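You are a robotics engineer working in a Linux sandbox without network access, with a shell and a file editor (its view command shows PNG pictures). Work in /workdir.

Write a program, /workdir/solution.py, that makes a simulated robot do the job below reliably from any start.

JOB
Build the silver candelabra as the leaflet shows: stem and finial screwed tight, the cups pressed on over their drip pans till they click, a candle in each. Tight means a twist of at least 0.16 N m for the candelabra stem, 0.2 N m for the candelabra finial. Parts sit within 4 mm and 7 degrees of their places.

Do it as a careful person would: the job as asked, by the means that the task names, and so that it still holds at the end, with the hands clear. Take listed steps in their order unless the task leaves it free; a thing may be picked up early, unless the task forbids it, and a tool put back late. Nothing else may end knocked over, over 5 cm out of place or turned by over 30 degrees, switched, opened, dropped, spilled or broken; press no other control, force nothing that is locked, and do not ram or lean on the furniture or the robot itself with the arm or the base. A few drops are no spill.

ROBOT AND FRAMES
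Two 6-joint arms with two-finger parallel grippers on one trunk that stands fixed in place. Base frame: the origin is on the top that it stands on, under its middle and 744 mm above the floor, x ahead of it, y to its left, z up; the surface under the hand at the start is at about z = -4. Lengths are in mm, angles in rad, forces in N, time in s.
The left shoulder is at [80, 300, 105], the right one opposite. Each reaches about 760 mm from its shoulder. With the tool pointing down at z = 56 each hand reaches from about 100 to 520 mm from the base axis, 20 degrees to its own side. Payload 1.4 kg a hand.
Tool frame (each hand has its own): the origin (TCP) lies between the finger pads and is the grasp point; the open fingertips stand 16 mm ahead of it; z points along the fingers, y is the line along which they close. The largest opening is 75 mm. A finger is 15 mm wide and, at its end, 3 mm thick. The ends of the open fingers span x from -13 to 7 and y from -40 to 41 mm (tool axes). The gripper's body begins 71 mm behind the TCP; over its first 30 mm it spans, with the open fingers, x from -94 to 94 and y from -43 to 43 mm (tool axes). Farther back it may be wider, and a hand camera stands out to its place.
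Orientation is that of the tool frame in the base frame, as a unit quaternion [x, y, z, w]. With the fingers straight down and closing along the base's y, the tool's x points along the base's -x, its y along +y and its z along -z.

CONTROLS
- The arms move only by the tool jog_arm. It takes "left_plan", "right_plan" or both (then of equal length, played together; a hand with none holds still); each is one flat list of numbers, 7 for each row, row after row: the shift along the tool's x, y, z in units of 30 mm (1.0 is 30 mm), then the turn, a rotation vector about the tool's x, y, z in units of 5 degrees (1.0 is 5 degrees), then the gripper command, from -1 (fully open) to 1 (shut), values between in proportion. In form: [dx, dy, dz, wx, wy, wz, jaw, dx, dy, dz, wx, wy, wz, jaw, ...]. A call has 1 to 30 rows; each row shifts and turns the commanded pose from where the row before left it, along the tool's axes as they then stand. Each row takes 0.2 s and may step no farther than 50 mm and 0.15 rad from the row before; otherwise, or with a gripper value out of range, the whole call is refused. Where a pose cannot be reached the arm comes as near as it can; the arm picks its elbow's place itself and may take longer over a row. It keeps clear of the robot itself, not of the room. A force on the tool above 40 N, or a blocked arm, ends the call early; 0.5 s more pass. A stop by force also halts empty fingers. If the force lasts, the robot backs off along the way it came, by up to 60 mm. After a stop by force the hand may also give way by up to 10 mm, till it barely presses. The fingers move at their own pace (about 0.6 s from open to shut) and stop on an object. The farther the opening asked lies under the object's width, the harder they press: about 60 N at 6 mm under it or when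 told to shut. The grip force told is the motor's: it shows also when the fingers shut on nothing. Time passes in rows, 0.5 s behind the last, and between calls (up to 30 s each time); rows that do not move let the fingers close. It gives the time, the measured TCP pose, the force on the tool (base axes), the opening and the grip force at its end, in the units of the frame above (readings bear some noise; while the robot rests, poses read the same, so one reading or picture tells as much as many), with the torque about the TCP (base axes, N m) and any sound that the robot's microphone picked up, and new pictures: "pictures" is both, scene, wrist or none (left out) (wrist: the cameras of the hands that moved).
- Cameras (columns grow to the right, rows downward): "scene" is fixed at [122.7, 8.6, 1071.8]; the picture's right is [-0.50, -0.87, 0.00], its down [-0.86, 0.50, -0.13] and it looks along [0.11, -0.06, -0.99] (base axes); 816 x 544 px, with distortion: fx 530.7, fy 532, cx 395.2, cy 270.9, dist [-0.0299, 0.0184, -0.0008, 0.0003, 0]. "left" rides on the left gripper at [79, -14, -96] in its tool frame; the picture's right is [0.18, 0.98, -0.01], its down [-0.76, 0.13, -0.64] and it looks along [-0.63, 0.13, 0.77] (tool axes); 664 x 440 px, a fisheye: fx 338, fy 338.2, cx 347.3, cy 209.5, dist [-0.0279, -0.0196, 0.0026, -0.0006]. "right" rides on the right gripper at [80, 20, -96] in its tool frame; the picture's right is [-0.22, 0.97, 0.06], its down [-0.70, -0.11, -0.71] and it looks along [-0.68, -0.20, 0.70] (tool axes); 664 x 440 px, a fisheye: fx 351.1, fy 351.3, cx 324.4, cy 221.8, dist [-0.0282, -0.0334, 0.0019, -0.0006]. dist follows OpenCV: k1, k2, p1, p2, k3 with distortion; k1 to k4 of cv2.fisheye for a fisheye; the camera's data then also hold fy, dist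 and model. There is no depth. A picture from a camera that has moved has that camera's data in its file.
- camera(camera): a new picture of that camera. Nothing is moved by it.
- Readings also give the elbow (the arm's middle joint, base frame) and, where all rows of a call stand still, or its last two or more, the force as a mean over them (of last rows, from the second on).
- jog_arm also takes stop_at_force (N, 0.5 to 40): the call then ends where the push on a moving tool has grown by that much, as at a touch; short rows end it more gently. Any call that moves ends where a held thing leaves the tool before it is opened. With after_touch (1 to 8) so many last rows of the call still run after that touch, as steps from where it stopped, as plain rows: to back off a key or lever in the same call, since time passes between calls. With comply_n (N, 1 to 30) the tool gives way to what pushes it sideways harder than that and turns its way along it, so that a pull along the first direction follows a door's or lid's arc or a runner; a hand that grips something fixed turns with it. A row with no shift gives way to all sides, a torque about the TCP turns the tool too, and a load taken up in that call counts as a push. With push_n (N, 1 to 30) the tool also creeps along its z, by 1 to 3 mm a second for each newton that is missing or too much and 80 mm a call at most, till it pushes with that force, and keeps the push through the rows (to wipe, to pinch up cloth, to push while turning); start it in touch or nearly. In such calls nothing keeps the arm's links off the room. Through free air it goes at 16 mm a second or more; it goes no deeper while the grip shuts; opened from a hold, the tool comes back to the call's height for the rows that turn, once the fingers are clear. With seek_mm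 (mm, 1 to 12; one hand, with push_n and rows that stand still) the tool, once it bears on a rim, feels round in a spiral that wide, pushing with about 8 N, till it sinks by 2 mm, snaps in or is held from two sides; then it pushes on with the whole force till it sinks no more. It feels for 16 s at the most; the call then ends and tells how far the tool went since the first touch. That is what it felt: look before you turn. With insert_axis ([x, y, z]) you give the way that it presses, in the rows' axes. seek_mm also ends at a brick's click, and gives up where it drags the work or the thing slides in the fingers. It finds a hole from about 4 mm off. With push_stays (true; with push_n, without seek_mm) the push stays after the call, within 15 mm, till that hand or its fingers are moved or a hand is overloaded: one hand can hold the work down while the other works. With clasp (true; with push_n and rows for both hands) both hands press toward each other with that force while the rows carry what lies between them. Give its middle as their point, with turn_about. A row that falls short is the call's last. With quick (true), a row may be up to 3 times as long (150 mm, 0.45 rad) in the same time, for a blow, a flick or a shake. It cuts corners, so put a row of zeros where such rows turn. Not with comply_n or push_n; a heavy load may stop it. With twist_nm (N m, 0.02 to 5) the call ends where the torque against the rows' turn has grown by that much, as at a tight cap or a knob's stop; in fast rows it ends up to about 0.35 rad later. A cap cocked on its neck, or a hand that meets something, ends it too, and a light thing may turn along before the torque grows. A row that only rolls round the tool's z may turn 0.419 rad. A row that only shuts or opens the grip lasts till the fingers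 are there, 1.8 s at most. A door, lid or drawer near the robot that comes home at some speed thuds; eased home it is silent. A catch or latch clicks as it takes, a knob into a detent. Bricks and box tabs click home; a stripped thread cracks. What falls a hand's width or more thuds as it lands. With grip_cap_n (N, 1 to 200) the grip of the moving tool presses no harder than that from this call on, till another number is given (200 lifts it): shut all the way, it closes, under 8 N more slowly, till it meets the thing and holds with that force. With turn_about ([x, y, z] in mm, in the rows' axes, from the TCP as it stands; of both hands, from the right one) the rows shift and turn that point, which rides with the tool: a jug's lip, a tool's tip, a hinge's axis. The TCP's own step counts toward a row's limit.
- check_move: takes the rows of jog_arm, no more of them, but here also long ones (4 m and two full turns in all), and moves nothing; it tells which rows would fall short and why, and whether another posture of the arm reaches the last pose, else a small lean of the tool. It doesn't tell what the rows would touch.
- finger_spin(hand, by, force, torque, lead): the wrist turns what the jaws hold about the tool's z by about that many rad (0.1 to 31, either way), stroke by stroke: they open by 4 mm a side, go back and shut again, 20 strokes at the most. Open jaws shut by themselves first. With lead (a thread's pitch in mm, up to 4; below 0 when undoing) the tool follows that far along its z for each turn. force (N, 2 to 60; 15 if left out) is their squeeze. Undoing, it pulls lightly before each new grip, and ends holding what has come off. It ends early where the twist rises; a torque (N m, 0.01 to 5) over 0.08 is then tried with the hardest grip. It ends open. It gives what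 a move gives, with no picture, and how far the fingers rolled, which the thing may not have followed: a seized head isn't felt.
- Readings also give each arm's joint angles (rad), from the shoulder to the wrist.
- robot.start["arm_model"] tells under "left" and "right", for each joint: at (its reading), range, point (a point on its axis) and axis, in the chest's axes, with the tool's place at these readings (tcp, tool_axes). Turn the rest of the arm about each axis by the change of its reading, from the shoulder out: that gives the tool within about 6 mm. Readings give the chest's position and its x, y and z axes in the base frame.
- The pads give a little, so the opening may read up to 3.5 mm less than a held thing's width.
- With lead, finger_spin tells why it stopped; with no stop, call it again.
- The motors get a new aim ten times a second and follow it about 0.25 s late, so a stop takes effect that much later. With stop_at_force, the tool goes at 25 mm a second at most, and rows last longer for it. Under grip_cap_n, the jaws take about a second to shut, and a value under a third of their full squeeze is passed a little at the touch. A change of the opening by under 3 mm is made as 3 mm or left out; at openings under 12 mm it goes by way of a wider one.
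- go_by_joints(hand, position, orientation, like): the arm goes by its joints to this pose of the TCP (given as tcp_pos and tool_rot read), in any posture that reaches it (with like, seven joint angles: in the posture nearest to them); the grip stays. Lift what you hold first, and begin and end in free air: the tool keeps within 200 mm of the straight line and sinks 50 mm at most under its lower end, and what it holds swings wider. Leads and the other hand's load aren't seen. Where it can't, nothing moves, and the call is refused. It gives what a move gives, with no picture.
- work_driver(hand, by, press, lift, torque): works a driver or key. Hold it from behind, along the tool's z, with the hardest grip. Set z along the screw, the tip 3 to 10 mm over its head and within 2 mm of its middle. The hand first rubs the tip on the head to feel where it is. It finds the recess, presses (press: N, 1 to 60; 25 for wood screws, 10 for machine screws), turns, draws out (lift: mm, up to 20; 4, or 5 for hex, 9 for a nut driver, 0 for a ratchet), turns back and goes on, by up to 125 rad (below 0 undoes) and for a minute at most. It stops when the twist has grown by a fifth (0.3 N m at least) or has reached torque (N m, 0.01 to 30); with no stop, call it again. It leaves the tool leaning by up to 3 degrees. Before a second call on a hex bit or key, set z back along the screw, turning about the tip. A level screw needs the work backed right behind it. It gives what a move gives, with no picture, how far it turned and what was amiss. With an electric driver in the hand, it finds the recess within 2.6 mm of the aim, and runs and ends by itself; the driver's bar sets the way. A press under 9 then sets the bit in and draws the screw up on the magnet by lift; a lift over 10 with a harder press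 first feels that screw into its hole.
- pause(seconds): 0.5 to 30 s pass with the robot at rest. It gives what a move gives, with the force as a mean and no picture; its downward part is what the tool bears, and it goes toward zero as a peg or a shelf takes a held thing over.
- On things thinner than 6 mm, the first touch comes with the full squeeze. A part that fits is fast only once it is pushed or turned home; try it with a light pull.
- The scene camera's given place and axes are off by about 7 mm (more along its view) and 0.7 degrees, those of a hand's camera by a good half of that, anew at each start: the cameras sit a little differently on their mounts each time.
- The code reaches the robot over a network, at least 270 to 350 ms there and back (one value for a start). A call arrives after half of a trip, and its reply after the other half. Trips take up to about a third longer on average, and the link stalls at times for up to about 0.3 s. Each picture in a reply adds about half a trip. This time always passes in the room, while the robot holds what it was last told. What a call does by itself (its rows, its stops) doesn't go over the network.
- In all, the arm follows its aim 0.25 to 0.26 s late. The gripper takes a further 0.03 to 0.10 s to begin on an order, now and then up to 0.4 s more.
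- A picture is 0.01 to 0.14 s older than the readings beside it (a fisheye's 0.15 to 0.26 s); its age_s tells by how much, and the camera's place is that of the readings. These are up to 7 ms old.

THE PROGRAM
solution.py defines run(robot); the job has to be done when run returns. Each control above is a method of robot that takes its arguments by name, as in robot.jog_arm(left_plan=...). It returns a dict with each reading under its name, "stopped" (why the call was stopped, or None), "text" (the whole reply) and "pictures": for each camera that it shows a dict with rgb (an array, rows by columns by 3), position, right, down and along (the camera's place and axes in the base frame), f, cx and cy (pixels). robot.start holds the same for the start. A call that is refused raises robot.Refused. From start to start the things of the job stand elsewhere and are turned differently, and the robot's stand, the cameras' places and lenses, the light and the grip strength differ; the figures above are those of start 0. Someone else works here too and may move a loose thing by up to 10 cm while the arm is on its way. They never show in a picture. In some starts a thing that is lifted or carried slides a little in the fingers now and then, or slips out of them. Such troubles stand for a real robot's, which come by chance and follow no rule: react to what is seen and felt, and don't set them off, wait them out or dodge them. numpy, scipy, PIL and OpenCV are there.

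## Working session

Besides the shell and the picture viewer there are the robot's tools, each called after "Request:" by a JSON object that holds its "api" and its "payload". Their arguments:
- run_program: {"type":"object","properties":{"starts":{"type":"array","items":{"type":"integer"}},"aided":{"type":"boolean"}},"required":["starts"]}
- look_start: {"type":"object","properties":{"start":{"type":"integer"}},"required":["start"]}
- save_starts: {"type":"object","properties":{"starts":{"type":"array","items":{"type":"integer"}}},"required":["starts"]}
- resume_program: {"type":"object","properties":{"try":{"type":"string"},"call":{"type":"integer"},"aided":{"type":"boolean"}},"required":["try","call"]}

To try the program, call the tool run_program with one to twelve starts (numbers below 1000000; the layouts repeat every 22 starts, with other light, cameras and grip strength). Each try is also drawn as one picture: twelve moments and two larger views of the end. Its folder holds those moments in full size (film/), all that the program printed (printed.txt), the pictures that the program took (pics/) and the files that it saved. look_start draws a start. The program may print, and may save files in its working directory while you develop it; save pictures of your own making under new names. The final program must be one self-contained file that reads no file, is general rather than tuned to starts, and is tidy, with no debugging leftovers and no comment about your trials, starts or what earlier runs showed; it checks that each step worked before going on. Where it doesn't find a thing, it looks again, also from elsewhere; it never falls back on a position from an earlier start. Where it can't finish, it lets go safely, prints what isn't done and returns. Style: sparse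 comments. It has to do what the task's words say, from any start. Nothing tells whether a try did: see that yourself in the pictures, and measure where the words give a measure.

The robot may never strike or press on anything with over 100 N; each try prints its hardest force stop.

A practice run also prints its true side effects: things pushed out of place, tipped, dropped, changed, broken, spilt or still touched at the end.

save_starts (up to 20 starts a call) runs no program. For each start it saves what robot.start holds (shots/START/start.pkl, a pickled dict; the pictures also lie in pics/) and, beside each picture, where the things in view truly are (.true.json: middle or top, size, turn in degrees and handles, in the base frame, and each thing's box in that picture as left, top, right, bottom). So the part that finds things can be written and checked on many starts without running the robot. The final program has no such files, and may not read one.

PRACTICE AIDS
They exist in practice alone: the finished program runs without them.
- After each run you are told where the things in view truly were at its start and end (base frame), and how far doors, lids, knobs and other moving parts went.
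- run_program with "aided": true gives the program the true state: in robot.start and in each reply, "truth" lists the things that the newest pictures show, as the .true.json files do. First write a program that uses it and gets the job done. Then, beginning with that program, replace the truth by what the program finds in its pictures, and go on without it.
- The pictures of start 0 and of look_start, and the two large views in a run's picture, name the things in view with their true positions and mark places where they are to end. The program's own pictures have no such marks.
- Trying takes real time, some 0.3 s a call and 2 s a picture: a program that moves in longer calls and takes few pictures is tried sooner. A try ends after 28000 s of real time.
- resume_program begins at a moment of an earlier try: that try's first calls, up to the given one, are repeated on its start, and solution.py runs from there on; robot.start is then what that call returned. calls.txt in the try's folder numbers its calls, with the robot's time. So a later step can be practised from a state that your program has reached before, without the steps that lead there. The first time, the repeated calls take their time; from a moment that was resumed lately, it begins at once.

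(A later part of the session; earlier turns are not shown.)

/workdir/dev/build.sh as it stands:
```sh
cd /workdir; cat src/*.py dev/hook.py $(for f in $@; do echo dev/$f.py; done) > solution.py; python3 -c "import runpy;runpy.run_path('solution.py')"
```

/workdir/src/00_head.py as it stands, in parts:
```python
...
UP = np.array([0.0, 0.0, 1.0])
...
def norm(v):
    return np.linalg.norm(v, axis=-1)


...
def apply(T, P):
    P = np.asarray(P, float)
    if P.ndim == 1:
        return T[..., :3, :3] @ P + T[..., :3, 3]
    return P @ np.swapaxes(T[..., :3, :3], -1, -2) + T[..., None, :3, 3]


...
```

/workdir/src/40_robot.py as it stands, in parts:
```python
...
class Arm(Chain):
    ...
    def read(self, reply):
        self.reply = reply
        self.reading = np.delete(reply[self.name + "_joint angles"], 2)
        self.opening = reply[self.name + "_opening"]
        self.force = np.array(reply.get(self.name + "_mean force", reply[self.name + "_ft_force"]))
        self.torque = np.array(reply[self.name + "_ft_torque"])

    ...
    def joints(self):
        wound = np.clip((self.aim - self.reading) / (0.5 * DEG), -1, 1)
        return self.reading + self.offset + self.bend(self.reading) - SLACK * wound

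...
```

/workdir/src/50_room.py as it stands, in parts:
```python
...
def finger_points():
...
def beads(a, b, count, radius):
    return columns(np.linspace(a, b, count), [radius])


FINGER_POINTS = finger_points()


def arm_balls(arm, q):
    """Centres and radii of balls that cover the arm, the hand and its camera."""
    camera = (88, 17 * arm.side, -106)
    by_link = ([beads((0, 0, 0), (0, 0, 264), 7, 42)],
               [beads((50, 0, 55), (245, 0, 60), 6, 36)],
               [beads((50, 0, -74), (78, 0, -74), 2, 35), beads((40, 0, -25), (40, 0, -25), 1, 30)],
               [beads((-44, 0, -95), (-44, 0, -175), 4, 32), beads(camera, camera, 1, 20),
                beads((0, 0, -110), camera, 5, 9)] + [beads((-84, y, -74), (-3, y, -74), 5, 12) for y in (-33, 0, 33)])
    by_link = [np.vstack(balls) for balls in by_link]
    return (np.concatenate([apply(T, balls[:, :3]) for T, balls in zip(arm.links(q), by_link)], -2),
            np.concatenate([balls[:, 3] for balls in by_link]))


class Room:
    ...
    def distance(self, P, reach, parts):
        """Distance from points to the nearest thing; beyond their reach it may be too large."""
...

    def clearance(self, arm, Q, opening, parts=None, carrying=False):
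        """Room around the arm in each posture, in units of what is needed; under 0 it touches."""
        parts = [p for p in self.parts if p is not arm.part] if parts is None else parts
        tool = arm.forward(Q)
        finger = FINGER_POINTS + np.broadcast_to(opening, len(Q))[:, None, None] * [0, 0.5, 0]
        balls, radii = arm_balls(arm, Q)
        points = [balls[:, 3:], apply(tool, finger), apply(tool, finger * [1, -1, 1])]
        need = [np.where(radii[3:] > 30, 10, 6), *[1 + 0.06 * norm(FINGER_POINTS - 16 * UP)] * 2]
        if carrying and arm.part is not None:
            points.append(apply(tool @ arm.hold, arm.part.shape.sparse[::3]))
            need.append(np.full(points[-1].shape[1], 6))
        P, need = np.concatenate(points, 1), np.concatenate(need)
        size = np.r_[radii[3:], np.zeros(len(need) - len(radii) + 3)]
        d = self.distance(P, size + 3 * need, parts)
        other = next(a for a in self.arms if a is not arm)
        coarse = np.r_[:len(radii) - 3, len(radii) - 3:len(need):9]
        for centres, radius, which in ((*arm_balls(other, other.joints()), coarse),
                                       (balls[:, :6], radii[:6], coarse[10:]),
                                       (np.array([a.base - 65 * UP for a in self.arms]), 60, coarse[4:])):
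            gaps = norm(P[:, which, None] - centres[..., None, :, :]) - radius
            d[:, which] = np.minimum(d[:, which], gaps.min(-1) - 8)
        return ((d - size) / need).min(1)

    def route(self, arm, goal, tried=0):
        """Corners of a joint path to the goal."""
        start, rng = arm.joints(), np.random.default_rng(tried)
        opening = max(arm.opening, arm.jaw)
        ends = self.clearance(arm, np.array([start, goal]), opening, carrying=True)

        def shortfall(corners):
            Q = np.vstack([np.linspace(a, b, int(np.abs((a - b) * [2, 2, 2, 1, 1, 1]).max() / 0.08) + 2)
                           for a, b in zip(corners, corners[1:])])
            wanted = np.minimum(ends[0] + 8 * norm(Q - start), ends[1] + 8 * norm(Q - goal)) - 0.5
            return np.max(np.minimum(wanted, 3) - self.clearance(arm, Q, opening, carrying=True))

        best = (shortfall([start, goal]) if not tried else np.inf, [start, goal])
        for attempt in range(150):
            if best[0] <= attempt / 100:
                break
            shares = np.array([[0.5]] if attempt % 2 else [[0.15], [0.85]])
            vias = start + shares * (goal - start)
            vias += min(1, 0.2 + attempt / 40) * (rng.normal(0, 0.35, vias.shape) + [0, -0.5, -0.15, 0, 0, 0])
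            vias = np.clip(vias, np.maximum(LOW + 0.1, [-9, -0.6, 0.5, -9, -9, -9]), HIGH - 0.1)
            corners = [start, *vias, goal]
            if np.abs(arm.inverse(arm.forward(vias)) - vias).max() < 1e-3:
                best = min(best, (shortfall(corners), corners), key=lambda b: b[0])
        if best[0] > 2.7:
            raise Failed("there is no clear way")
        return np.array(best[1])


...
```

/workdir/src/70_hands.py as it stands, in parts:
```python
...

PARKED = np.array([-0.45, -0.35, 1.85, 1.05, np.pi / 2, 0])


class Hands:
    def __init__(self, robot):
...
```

View /tmp/m.png

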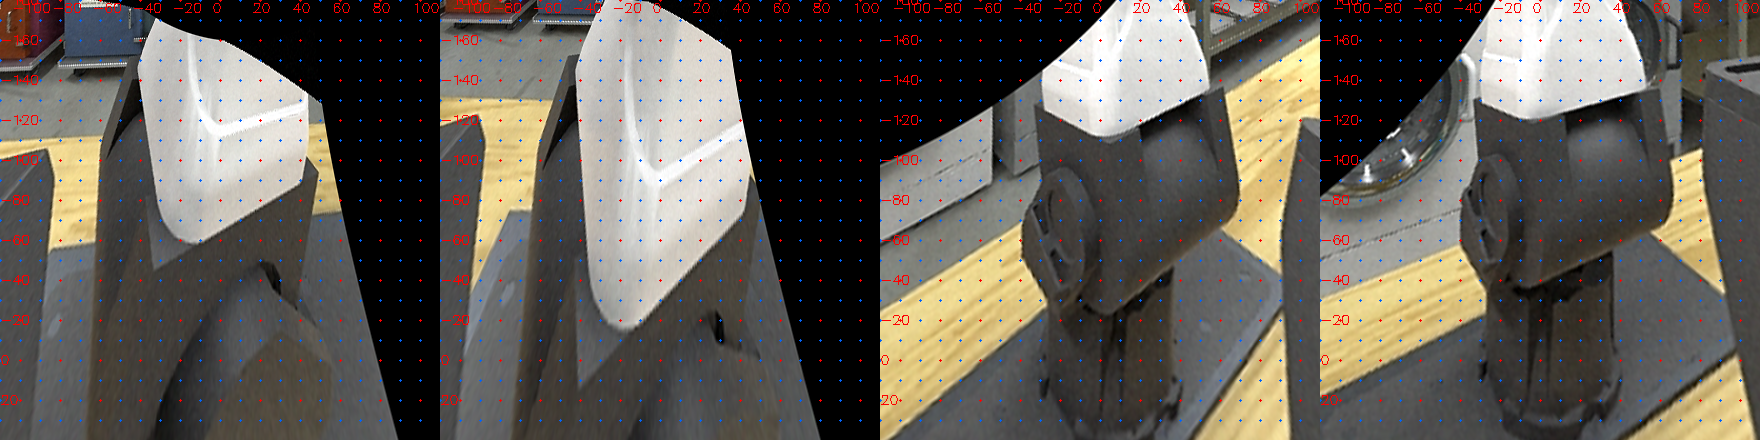

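View /workdir/runs/012_start0/film.png

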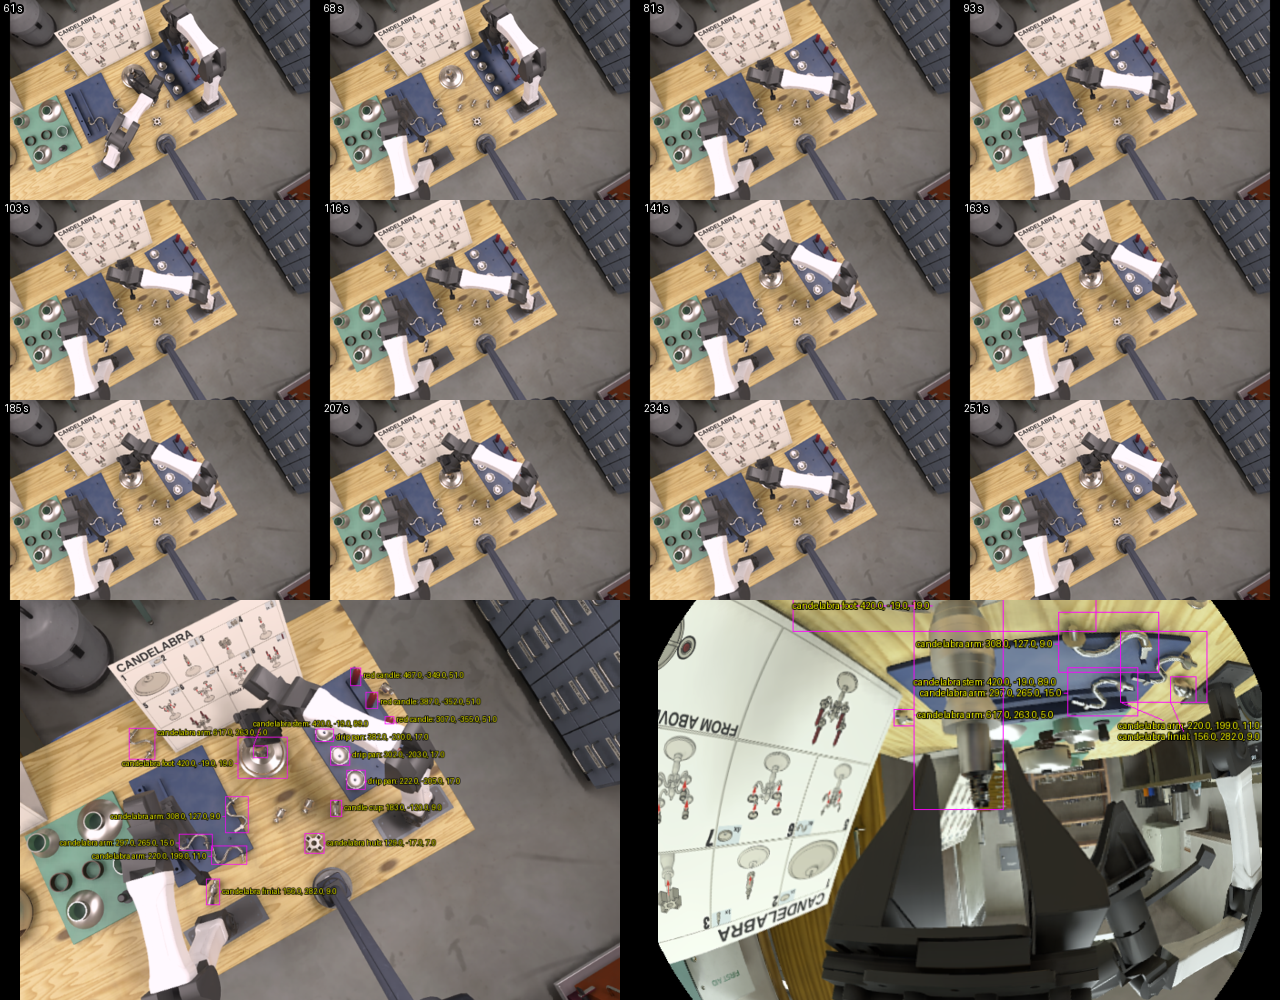

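```bash
cd /workdir && python3 - <<'E'
s=open('src/50_room.py').read()
s=s.replace("(np.array([a.base - 65 * UP for a in self.arms]), 60, coarse[4:])","(np.array([a.base - 70 * UP for a in self.arms]), 42, coarse[4:])")
s=s.replace("parts=None, carrying=False):\n        \"\"\"Room around the arm in each posture, in units of what is needed; under 0 it touches.\"\"\"","parts=None, now=False):\n        \"\"\"Room around the arm in each posture, in units of what is needed; under 0 it touches.\n\n        Unless it is for now, the hand is empty and the other arm parked.\"\"\"")
s=s.replace("if carrying and","if now and").replace("carrying=True","now=True").replace("arm_balls(other, other.joints())","arm_balls(other, other.joints() if now else PARKED)")
s=s.replace("FINGER_POINTS = finger_points()\n","FINGER_POINTS = finger_points()\nPARKED = np.array([-0.7, -0.35, 1.8, 0.95, np.pi / 2, 0])\n")
open('src/50_room.py','w').write(s)
s=open('src/70_hands.py').read()
s=s.replace("PARKED = np.array([-0.45, -0.35, 1.85, 1.05, np.pi / 2, 0])\n\n\n","")
open('src/70_hands.py','w').write(s)
E
export OMP_NUM_THREADS=1; sh dev/build.sh x0 x1 && time python3 dev/mock.py 012_start0 88 2>&1 | tail -8 | cut -c1-200; grep pick /tmp/mock/log.txt
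```

```text
    self.move(arm, arm.inverse(part.pose @ grasps.poses[grasp] @ BACK))
    ~~~~~~~~~^^^^^^^^^^^^^^^^^^^^^^^^^^^^^^^^^^^^^^^^^^^^^^^^^^^^^^^^^^
  File "/workdir/solution.py", line 891, in move
    return arm.follow(arm.rows_through(self.room.route(arm, q, tried)))
           ~~~~~~~~~~^^^^^^^^^^^^^^^^^^^^^^^^^^^^^^^^^^^^^^^^^^^^^^^^^^
  File "/workdir/solution.py", line 661, in follow
    raise Failed("the path is out of reach")
Failed: the path is out of reach
89 t253 hub right pick 0.0 both 1.7 6 [-0.8  0.1 -0.6  0.6 -0.1 -0.8]
98 t270 r picked [139.9  -9.4  68.5] lag [-0.4 -0.6  0.9  0.6 -1.7 -1.6] F [-4.3 -1.3 -2.5] [-2 -3 -3] o 20
121 t315 finial left pick inf both inf 0 [-0.9  0.2 -0.3  0.3 -0.1 -0.9]
121 t315 finial right pick inf both inf 0 [-0.9  0.2 -0.3  0.3 -0.1 -0.9]
real	0m1.183s
user	0m1.067s
sys	0m0.132s
```

```bash
cd /workdir && python3 - <<'E'
s=open('src/50_room.py').read()
s=s.replace("[beads((0, 0, 0), (0, 0, 264), 7, 42)]","[beads((0, -16, z), (0, 16, z), 2, 31) for z in np.linspace(0, 264, 8)]")
a=s.index("        balls, radii = arm_balls(arm, Q)");b=s.index("        return ((d - size)")
s=s[:a]+'''        balls, radii = arm_balls(arm, Q)
        points = [balls[:, 8:], apply(tool, finger), apply(tool, finger * [1, -1, 1])]
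        need = [np.where(radii[8:] > 30, 10, 6), *[1 + 0.06 * norm(FINGER_POINTS - 16 * UP)] * 2]
        if now and arm.part is not None:
            points.append(apply(tool @ arm.hold, arm.part.shape.sparse[::3]))
            need.append(np.full(points[-1].shape[1], 6))
        P, need, count = np.concatenate(points, 1), np.concatenate(need), len(radii) - 8
        size = np.r_[radii[8:], np.zeros(len(need) - count)]
        d = self.distance(P, size + 3 * need, parts)
        other = next(a for a in self.arms if a is not arm)
        coarse = np.r_[:count, count:len(need):9]
        for centres, radius, which in ((arm_balls(other, other.joints() if now else PARKED)[0], radii + 8, coarse),
                                       (balls[:, :14], radii[:14], coarse[14:]),
                                       (np.array([a.base - 70 * UP for a in self.arms]), 42, coarse[8:])):
            A, B = P[:, which], np.swapaxes(centres, -1, -2)
            squares = (A * A).sum(-1, keepdims=True) - 2 * A @ B + (B * B).sum(-2, keepdims=True)
            d[:, which] = np.minimum(d[:, which], (np.sqrt(np.abs(squares)) - radius).min(-1))
'''+s[b:]
open('src/50_room.py','w').write(s)
E
export OMP_NUM_THREADS=1; sh dev/build.sh x0 x1 && time python3 dev/mock.py 012_start0 88 2>&1 | tail -8 | cut -c1-200; grep pick /tmp/mock/log.txt
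```

```text
    self.move(arm, arm.inverse(part.pose @ grasps.poses[grasp] @ BACK))
    ~~~~~~~~~^^^^^^^^^^^^^^^^^^^^^^^^^^^^^^^^^^^^^^^^^^^^^^^^^^^^^^^^^^
  File "/workdir/solution.py", line 892, in move
    return arm.follow(arm.rows_through(self.room.route(arm, q, tried)))
           ~~~~~~~~~~^^^^^^^^^^^^^^^^^^^^^^^^^^^^^^^^^^^^^^^^^^^^^^^^^^
  File "/workdir/solution.py", line 661, in follow
    raise Failed("the path is out of reach")
Failed: the path is out of reach
89 t253 hub right pick 0.0 both 1.7 6 [-0.8  0.1 -0.6  0.6 -0.1 -0.8]
98 t270 r picked [139.9  -9.4  68.5] lag [-0.4 -0.6  0.9  0.6 -1.7 -1.6] F [-4.3 -1.3 -2.5] [-2 -3 -3] o 20
121 t315 finial left pick inf both inf 0 [-0.9  0.2 -0.3  0.3 -0.1 -0.9]
121 t315 finial right pick inf both inf 0 [-0.9  0.2 -0.3  0.3 -0.1 -0.9]
real	0m1.159s
user	0m1.057s
sys	0m0.119s
```

```bash
cd /workdir && ls && wc -l src/* dev/*
```

```text
dev
pics
runs
shots
solution.py
src
start0
tools_truth.py
       92 src/00_head.py
       59 src/10_arm.py
      143 src/20_shapes.py
       29 src/25_parts.py
       69 src/26_grasps.py
       85 src/28_view.py
      108 src/30_fit.py
      138 src/40_robot.py
      147 src/50_room.py
       60 src/70_hands.py
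       11 dev/P0.pkl
    38643 dev/V0.pkl
       69 dev/ba.py
       15 dev/ba2.py
       34 dev/base.py
        1 dev/build.sh
      104 dev/cal.py
       28 dev/cam.py
       46 dev/e1.py
       23 dev/e2.py
       29 dev/e3.py
       40 dev/e4.py
       14 dev/e5.py
        6 dev/e6.py
        8 dev/e7.py
        7 dev/e8.py
       21 dev/e9.py
        2 dev/ex.sh
       14 dev/grid.py
       92 dev/h.py
       53 dev/hook.py
       35 dev/kin.py
       21 dev/kk.py
       18 dev/lag.py
        7 dev/lib.py
       22 dev/mock.py
       10 dev/mont.py
       17 dev/p0.py
       23 dev/ring.py
       39 dev/sfm.py
       42 dev/shapefit.py
        9 dev/tr.py
       53 dev/x0.py
        7 dev/x1.py
    40493 total
```

```bash
cd /workdir && cat src/00_head.py src/10_arm.py src/20_shapes.py src/25_parts.py src/26_grasps.py
```

```text
"""Builds the candelabra: stem, hub, finial, arms, drip pans, cups, candles."""
import itertools

import cv2
import numpy as np
from scipy import ndimage
from scipy.spatial import ConvexHull
from scipy.spatial.transform import Rotation

DEG = np.pi / 180
UP = np.array([0.0, 0.0, 1.0])
SIDE = {"left": -1.0, "right": 1.0}


class Failed(Exception):
    """A step did not work out."""


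# ---------------------------------------------------------------- geometry

def unit(v):
    v = np.asarray(v, float)
    return v / (np.linalg.norm(v, axis=-1, keepdims=True) + 1e-12)


def norm(v):
    return np.linalg.norm(v, axis=-1)


def rotation(v):
    return Rotation.from_rotvec(v).as_matrix()


def rotvec(R):
    return Rotation.from_matrix(R).as_rotvec()


def about(axis, angle):
    """Rotation matrices about the x, y or z axis (0, 1, 2)."""
    angle = np.asarray(angle, float)
    i, j = (axis + 1) % 3, (axis + 2) % 3
    R = np.zeros(angle.shape + (3, 3))
    R[..., axis, axis] = 1
    R[..., i, i] = R[..., j, j] = np.cos(angle)
    R[..., j, i] = np.sin(angle)
    R[..., i, j] = -R[..., j, i]
    return R


def frame(R=np.eye(3), p=(0, 0, 0)):
    R, p = np.asarray(R, float), np.asarray(p, float)
    T = np.zeros(np.broadcast_shapes(R.shape[:-2], p.shape[:-1]) + (4, 4))
    T[..., :3, :3], T[..., :3, 3], T[..., 3, 3] = R, p, 1
    return T


def inv(T):
    R = np.swapaxes(T[..., :3, :3], -1, -2)
    return frame(R, -(R @ T[..., :3, 3:])[..., 0])


def apply(T, P):
    P = np.asarray(P, float)
    if P.ndim == 1:
        return T[..., :3, :3] @ P + T[..., :3, 3]
    return P @ np.swapaxes(T[..., :3, :3], -1, -2) + T[..., None, :3, 3]


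def shifted(T, v):
    return frame(p=v) @ T


def turned(T, R, centre):
    return frame(R, centre - R @ centre) @ T


def between(a, b):
    """The smallest rotation that takes direction a to direction b."""
    c = np.cross(a, b)
    return rotation(unit(c) * np.arctan2(norm(c), np.dot(a, b)))


def tilt(T):
    return np.arccos(np.clip(T[..., 2, 2], -1, 1))


def heading(v):
    return np.arctan2(v[..., 1], v[..., 0])


def wrap(a, period=2 * np.pi):
    return (a + period / 2) % period - period / 2


# ---------------------------------------------------------------- kinematics

LOW = np.array([-2.583, -1.536, 0.035, -1.536, 0.035, -2.059])
HIGH = np.array([3.019, 2.059, 3.054, 1.536, 3.107, 2.059])
FLIP = np.diag([-1.0, 1.0, -1.0])
TCP = np.array([44.0, 0.0, 166.3])


class Chain:
    def __init__(self, name):
        self.name, self.side = name, SIDE[name]
        self.base = np.array([60, -300 * self.side, 105])

    def links(self, q):
        """Frames of the upper arm, forearm, wrist and tool."""
        q, s, quarter = np.moveaxis(q, -1, 0), self.side, np.pi / 2
        upper = frame(about(2, s * q[0]), self.base) @ frame(about(1, q[1]), (20, 0, 0))
        fore = upper @ frame(about(1, q[2] - quarter), (0, 0, 264))
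        wrist = fore @ frame(about(1, q[3] - quarter), (245, 0, 60))
        R = about(0, s * (quarter - q[4])) @ about(2, -s * q[5]) @ FLIP
        return upper, fore, wrist, wrist @ frame(R, R @ TCP - 74 * UP)

    def forward(self, q):
        return self.links(q)[-1]

    def inverse(self, T):
        """Joint angles for tool poses, NaN where they are too far away."""
        R = T[..., :3, :3]
        wrist = T[..., :3, 3] - R @ TCP - self.base
        turn = heading(wrist)
        M = about(2, -turn) @ R @ FLIP
        pitch = np.arctan2(M[..., 0, 2], M[..., 2, 2])
        r, z = norm(wrist[..., :2]) - 20 + 74 * np.sin(pitch), wrist[..., 2] + 74 * np.cos(pitch)
        a, b = 264, np.hypot(245, 60)
        cos = (r * r + z * z - a * a - b * b) / (2 * a * b)
        bend = np.arccos(np.where(np.abs(cos) <= 1, cos, np.nan))
        shoulder = np.arctan2(r, z) - np.arctan2(b * np.sin(bend), a + b * cos)
        elbow = bend - np.arctan2(245, 60)
        return np.stack([self.side * turn, shoulder, elbow + np.pi / 2, pitch - shoulder - elbow + np.pi / 2,
                         np.pi / 2 + self.side * np.arcsin(np.clip(M[..., 1, 2], -1, 1)),
                         -self.side * np.arctan2(M[..., 1, 0], M[..., 1, 1])], -1)

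    def jacobian(self, q, point=(0, 0, 0)):
        """Shift of a point of the tool, and the tool's turn, for each joint."""
        T, moved = self.forward(q), self.forward(q + 1e-5 * np.eye(6))
        return np.c_[apply(moved, point) - apply(T, point), rotvec(moved[:, :3, :3] @ T[:3, :3].T)] / 1e-5


def play(q):
    """How far the joints are from their limits."""
    return np.nan_to_num(np.minimum(q - LOW, HIGH - q).min(-1), nan=-1)


def straight(a, b, steps):
    """Poses from a to b, without a."""
    t = np.linspace(0, 1, steps + 1)[1:, None]
    return frame(rotation(t * rotvec(b[:3, :3] @ a[:3, :3].T)) @ a[:3, :3], a[:3, 3] + t * (b - a)[:3, 3])


# ---------------------------------------------------------------- shapes

class Field:
    """Signed distance to a plane figure, or distance to an open line."""
    STEP = 0.25

    def __init__(self, loops, closed=True):
        points = np.concatenate(loops)
        self.low = points.min(0) - 8
        self.size = ((points.max(0) + 8 - self.low) / self.STEP).astype(int)
        mask = np.zeros(self.size, np.uint8)
        drawn = [np.round((a - self.low)[:, ::-1] / self.STEP).astype(np.int32) for a in loops]
        if closed:
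            cv2.fillPoly(mask, drawn, 1)
        else:
            cv2.polylines(mask, drawn, False, 1)
        inside = np.maximum(cv2.distanceTransform(mask, cv2.DIST_L2, 0) - 1, 0)
        self.grid = (cv2.distanceTransform(1 - mask, cv2.DIST_L2, 0) - inside) * self.STEP

    def __call__(self, a, b):
        a, b = (a - self.low[0]) / self.STEP + 0.5, (b - self.low[1]) / self.STEP + 0.5
        i, j = np.clip(a, 0, self.size[0] - 1), np.clip(b, 0, self.size[1] - 1)
        return self.grid[i.astype(int), j.astype(int)] + np.hypot(a - i, b - j) * self.STEP


def along(a, b, step):
    n = max(1, int(round(norm(b - a) / step)))
    return a + (b - a) * ((np.arange(n) + 0.5) / n)[:, None]


def columns(*parts):
    rows = max(len(a) for a in parts if np.ndim(a) == 2)
    return np.hstack([np.broadcast_to(a, (rows, np.shape(a)[-1])) for a in parts])


# A solid is (distance function, rings, creases). A ring is centre, axis, radius and
# slope of a round surface; a crease is point, tangent and the two faces' normals.

def lathe(profile, x=0.0, step=1.5):
    """A turned solid from its (radius, height) outline, bottom first."""
    P = np.array(profile, float)
    field = Field([np.vstack([P, P[::-1] * [-1, 1]])])
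    normals = unit(np.diff(P, axis=0))[:, ::-1] * [1, -1]
    rings, creases = [], []
    for a, b, n in zip(P, P[1:], normals):
        if n[0] > 0.15:
            r, z = along(a, b, step).T
            rings.append(columns([x, 0], z[:, None], UP, r[:, None], [n[1] / n[0]]))
    for (r, z), m, n in zip(P[1:], normals, normals[1:]):
        if m @ n < np.cos(24 * DEG) and r > 1:
            t = np.linspace(0, 2 * np.pi, int(2 * np.pi * r / step) + 4, endpoint=False)
            e = np.c_[np.cos(t), np.sin(t), 0 * t]
            creases.append(columns(e * r + [x, 0, z], np.cross(UP, e), e * m[0] + UP * m[1], e * n[0] + UP * n[1]))
    return lambda X: field(np.hypot(X[..., 0] - x, X[..., 1]), X[..., 2]), rings, creases


def prism(loops, low, high, step=1.5):
    """An upright prism; outlines run anticlockwise, holes clockwise."""
    loops = [np.array(a, float) for a in loops]
    field, creases = Field(loops), []
    for loop in loops:
        P = np.c_[loop, np.zeros(len(loop))]
        T = unit(np.roll(P, -1, 0) - P)
        N = np.cross(T, UP)
        for a, b, t, n, before in zip(P, np.roll(P, -1, 0), T, N, np.roll(N, 1, 0)):
            creases.append(columns(along(a, b, step) + UP * low, t, n, -UP))
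            creases.append(columns(along(a, b, step) + UP * high, t, n, UP))
            if n @ before < 0.7:
                creases.append(columns(along(a + UP * low, a + UP * high, step), UP, n, before))

    def distance(X):
        return np.maximum(field(X[..., 0], X[..., 1]), np.maximum(low - X[..., 2], X[..., 2] - high))
    return distance, [], creases


def tube(path, radius, step=1.5):
    """A round rod along an (x, z) path."""
    path = np.array(path, float)
    field = Field([path], closed=False)
    P = np.insert(path, 1, 0, axis=1)
    rings = [columns(along(a, b, step), unit(b - a), [radius, 0]) for a, b in zip(P, P[1:])]
    return lambda X: np.hypot(field(X[..., 0], X[..., 2]), X[..., 1]) - radius, rings, []


def square(half, x=0.0):
    return np.array([[1, -1], [1, 1], [-1, 1], [-1, -1]]) * half + [x, 0]


def arc(radius, start, end, count):
    t = np.linspace(start, end, count) * DEG
    return radius * np.c_[np.cos(t), np.sin(t)]


class Shape:
    def __init__(self, *solids):
        self.fields = [s[0] for s in solids]
        self.rings = np.vstack([np.zeros((0, 8))] + [r for s in solids for r in s[1]])
        creases = np.vstack([c for s in solids for c in s[2]])
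        self.creases = creases[self.distance(creases[:, :3]) > -0.6]
        c, a, r = self.rings[:, :3], self.rings[:, 3:6], self.rings[:, 6:7]
        skin = [c + r * (np.cos(t) * np.cross(a, [0, 1, 0]) + [0, np.sin(t), 0]) for t in np.arange(16) * np.pi / 8]
        self.skin = np.vstack(skin + [self.creases[:, :3]])
        self.sparse = self.skin[np.unique(np.round(self.skin / 6), axis=0, return_index=True)[1]]
        self.centre = (self.skin.min(0) + self.skin.max(0)) / 2
        self.radius = norm(self.skin - self.centre).max()

    def distance(self, X):
        return np.min([f(X) for f in self.fields], axis=0)

    def hides(self, P, eye, slack=-0.35):
        """Which of the points lie behind this shape as seen from the eye."""
        d = unit(eye - P)
        nearest = ((self.centre - P) * d).sum(1)
        close = (norm(P + d * nearest[:, None] - self.centre) < self.radius + 2) & (nearest > -self.radius)
        t = np.maximum(nearest[close, None] - self.radius, 1) + np.arange(0, 2 * self.radius, 1.5)
        close[close] = self.distance(P[close, None] + d[close, None] * t[..., None]).min(1) < slack
        return close

    def edges(self, eye, thin=1):
        """Visible outline and crease points, with their tangents and weights."""
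        rings, creases = self.rings[::thin], self.creases[::thin]
        c, a, r, s = rings[:, :3], rings[:, 3:6], rings[:, 6:7], rings[:, 7:8]
        height = ((eye - c) * a).sum(1, keepdims=True)
        across = eye - c - height * a
        cos = (r - s * height) / (norm(across)[:, None] + 1e-9)
        has = np.abs(cos[:, 0]) < 0.98
        sin = np.sqrt(np.maximum(1 - cos ** 2, 0))
        P, T = [], []
        for sign in (-1, 1):
            e = cos * unit(across) + sign * sin * np.cross(a, unit(across))
            P.append((c + r * e)[has])
            T.append(unit(a - s * e)[has])
        look = unit(eye - creases[:, :3])
        m, n = creases[:, 6:9], creases[:, 9:]
        fm, fn = (m * look).sum(1), (n * look).sum(1)
        seen = np.maximum(fm, fn) > 0
        inner = np.where((m * n).sum(1) < 0.6, 0.7, 0.35)
        weight = np.r_[np.ones(2 * has.sum()), np.where(fm * fn < 0, 1, inner)[seen]]
        P, T = np.vstack(P + [creases[seen, :3]]), np.vstack(T + [creases[seen, 3:6]])
        free = ~self.hides(P, eye)
        return P[free], T[free], weight[free]


def hub_outline():
    quarter = np.vstack([[[27.8, -7.5], [27.8, 7.5]], arc(13.8, 33, 57, 4)])
    turns = [about(2, k * np.pi / 2)[:2, :2].T for k in range(4)]
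    holes = [square(4.1, SOCKET_RADIUS)[::-1] @ t for t in turns]
    return [np.vstack([quarter @ t for t in turns]), arc(7.3, 345, 0, 24), *holes]


SOCKET_RADIUS, ARM_SPAN = 20.5, 75.0
SHAPES = {
    "foot": Shape(lathe([(0, 0), (69.5, 0), (69, 6.9), (64, 10), (57.5, 15.1), (34.5, 20.2), (21, 29), (17, 34),
                         (3.5, 34), (3.5, 46.5), (2.5, 47.5), (0, 47.5)], step=2)),
    "stem": Shape(lathe([(3.8, 12), (3.8, 0), (16, 0), (16, 14), (10.3, 22), (14.2, 34), (14.2, 56), (9, 70.8),
                         (12.4, 79), (12.4, 84), (6.9, 84), (6.9, 103.7), (3.5, 103.7), (3.5, 117.5), (2.5, 118.5),
                         (0, 118.5)])),
    "hub": Shape(prism(hub_outline(), 0, 22)),
    "finial": Shape(lathe([(3.8, 12), (3.8, 0), (11, 0), (11, 14), (7.3, 20.4), (13, 34), (13, 46.5), (3.7, 57.5),
                           (5.2, 62.5), (0, 69.5)])),
    "arm": Shape(prism([square(3.5)], -18.5, 1), prism([square(6)], 0, 5),
                 tube([(0, 4), (1.4, 19), (9.8, 26.7), (22, 23.7), (31, 11.8), (41.2, -1.6), (54.8, -6.1),
                       (67.8, -1.1), (ARM_SPAN, 10), (ARM_SPAN, 20)], 3.6),
                 lathe([(0, 15.2), (3.6, 15.2), (11, 22), (11, 25), (3.3, 25), (3.3, 41.5), (0, 41.5)], ARM_SPAN)),
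    "pan": Shape(lathe([(4.2, 2.7), (4.2, 0), (10, 0), (26, 5.5), (26, 11), (24.4, 11), (24.4, 7), (10, 2.7),
                        (4.2, 2.7), (4.2, 2.6)])),
    "cup": Shape(lathe([(0, 0), (7.5, 0), (9.5, 3.5), (8.7, 7), (8.4, 12), (13.4, 19.7), (13.4, 37.4), (14.7, 40.5),
                        (11.4, 40.5), (10.5, 38.5), (10.5, 22), (0, 22)])),
    "candle": Shape(lathe([(0, 0), (10, 0), (10, 82), (2.5, 94), (0.8, 94), (0.8, 102), (0, 102)])),
}
WEIGHT = {"foot": 20, "stem": 3.6, "hub": 1.3, "finial": 1.6, "arm": 0.8, "pan": 0.4, "cup": 0.7, "candle": 0.25}
BALANCE = {"stem": (0, 0, 45), "finial": (0, 0, 31), "arm": (42, 0, 13)}


class Part:
    def __init__(self, kind, pose):
        self.kind, self.pose, self.shape, self.weight = kind, pose, SHAPES[kind], WEIGHT[kind]
        self.balance = np.array(BALANCE.get(kind, self.shape.centre), float)
        self.placed = False

    @property
    def centre(self):
        return apply(self.pose, self.shape.centre)

    @property
    def body(self):
        return self.shape, self.pose


# ---------------------------------------------------------------- ways to take hold

def across(lean, sink=None):
    """The tool gripping a rod that runs up the z axis, leaning so many degrees from straight above.

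    The fingertips pass the rod's middle by sink mm."""
    R = about(1, lean * DEG) @ FLIP
    if sink is None:
        return frame(R) @ frame(p=(1, 0, -7))
    corner = R @ np.array([[7.5, 0, 16], [-6, 0, 16]]).T
    side = np.sign(lean)
    return frame(R, (-side * (sink + (side * corner[0]).min()), 0, -(R @ [0, 0, 16 - sink])[2]))


class Grasps:
    """Tool poses in the part's frame, by kind of hold and by the part's symmetry."""

    def __init__(self, holds, turns, force=200, spare=9):
        poses, self.width, self.cost = (np.array(a) for a in zip(*holds))
        self.poses = frame(about(2, np.arange(turns) * 2 * np.pi / turns)) @ poses[:, None]
        self.force, self.opening = force, np.minimum(self.width + 2 * spare, 75)


def round_holds(height, width, leans, sink=None):
    return [(shifted(across(s * lean, sink if lean > 48 else None), height * UP), width, (lean / 60) ** 2)
            for lean in leans for s in (-1, 1)]


def arm_holds():
    holds = []
    for x, z, slope, cost in ((29, 14.4, -53, 0), (37, 3.9, -53, 0.1), (48, -4.4, -20, 0.4), (55, -6, 0, 0.6),
                              (63, -3.6, 25, 0.8)):
        station = frame(about(1, (90 - slope) * DEG), (x, 0, z))
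        for roll, lean, sink in itertools.product((0, 45, 78, 90, 102, 135), (60, 75, 90, 105, 120), (3.5, 5.5)):
            for half, s in itertools.product((0, 180), (-1, 1)):
                pose = station @ frame(about(2, (roll + half) * DEG)) @ across(s * lean, sink)
                holds.append((pose, 7.2, cost + 0.4 * (5.5 - sink) + 0.3 * abs(lean - 90) / 30))
    return holds


LEANS = (20, 30, 40, 53, 57, 61, 66, 72, 80, 90)
GRASPS = {
    "stem": Grasps(round_holds(45, 28.4, LEANS, 11), 24),
    "hub": Grasps(round_holds(13, 55.6, (5, 15, 25, 35, 45)), 4),
    "finial": Grasps(round_holds(40, 26, LEANS, 10), 24),
    "arm": Grasps(arm_holds(), 1, spare=6),
    "pan": Grasps(round_holds(8.5, 52, (5, 12, 19, 26, 33, 40)), 24, force=25),
    "cup": Grasps(round_holds(29, 27, LEANS, 10), 24),
    "candle": Grasps(round_holds(62, 20, LEANS, 7), 24, force=15),
}
```

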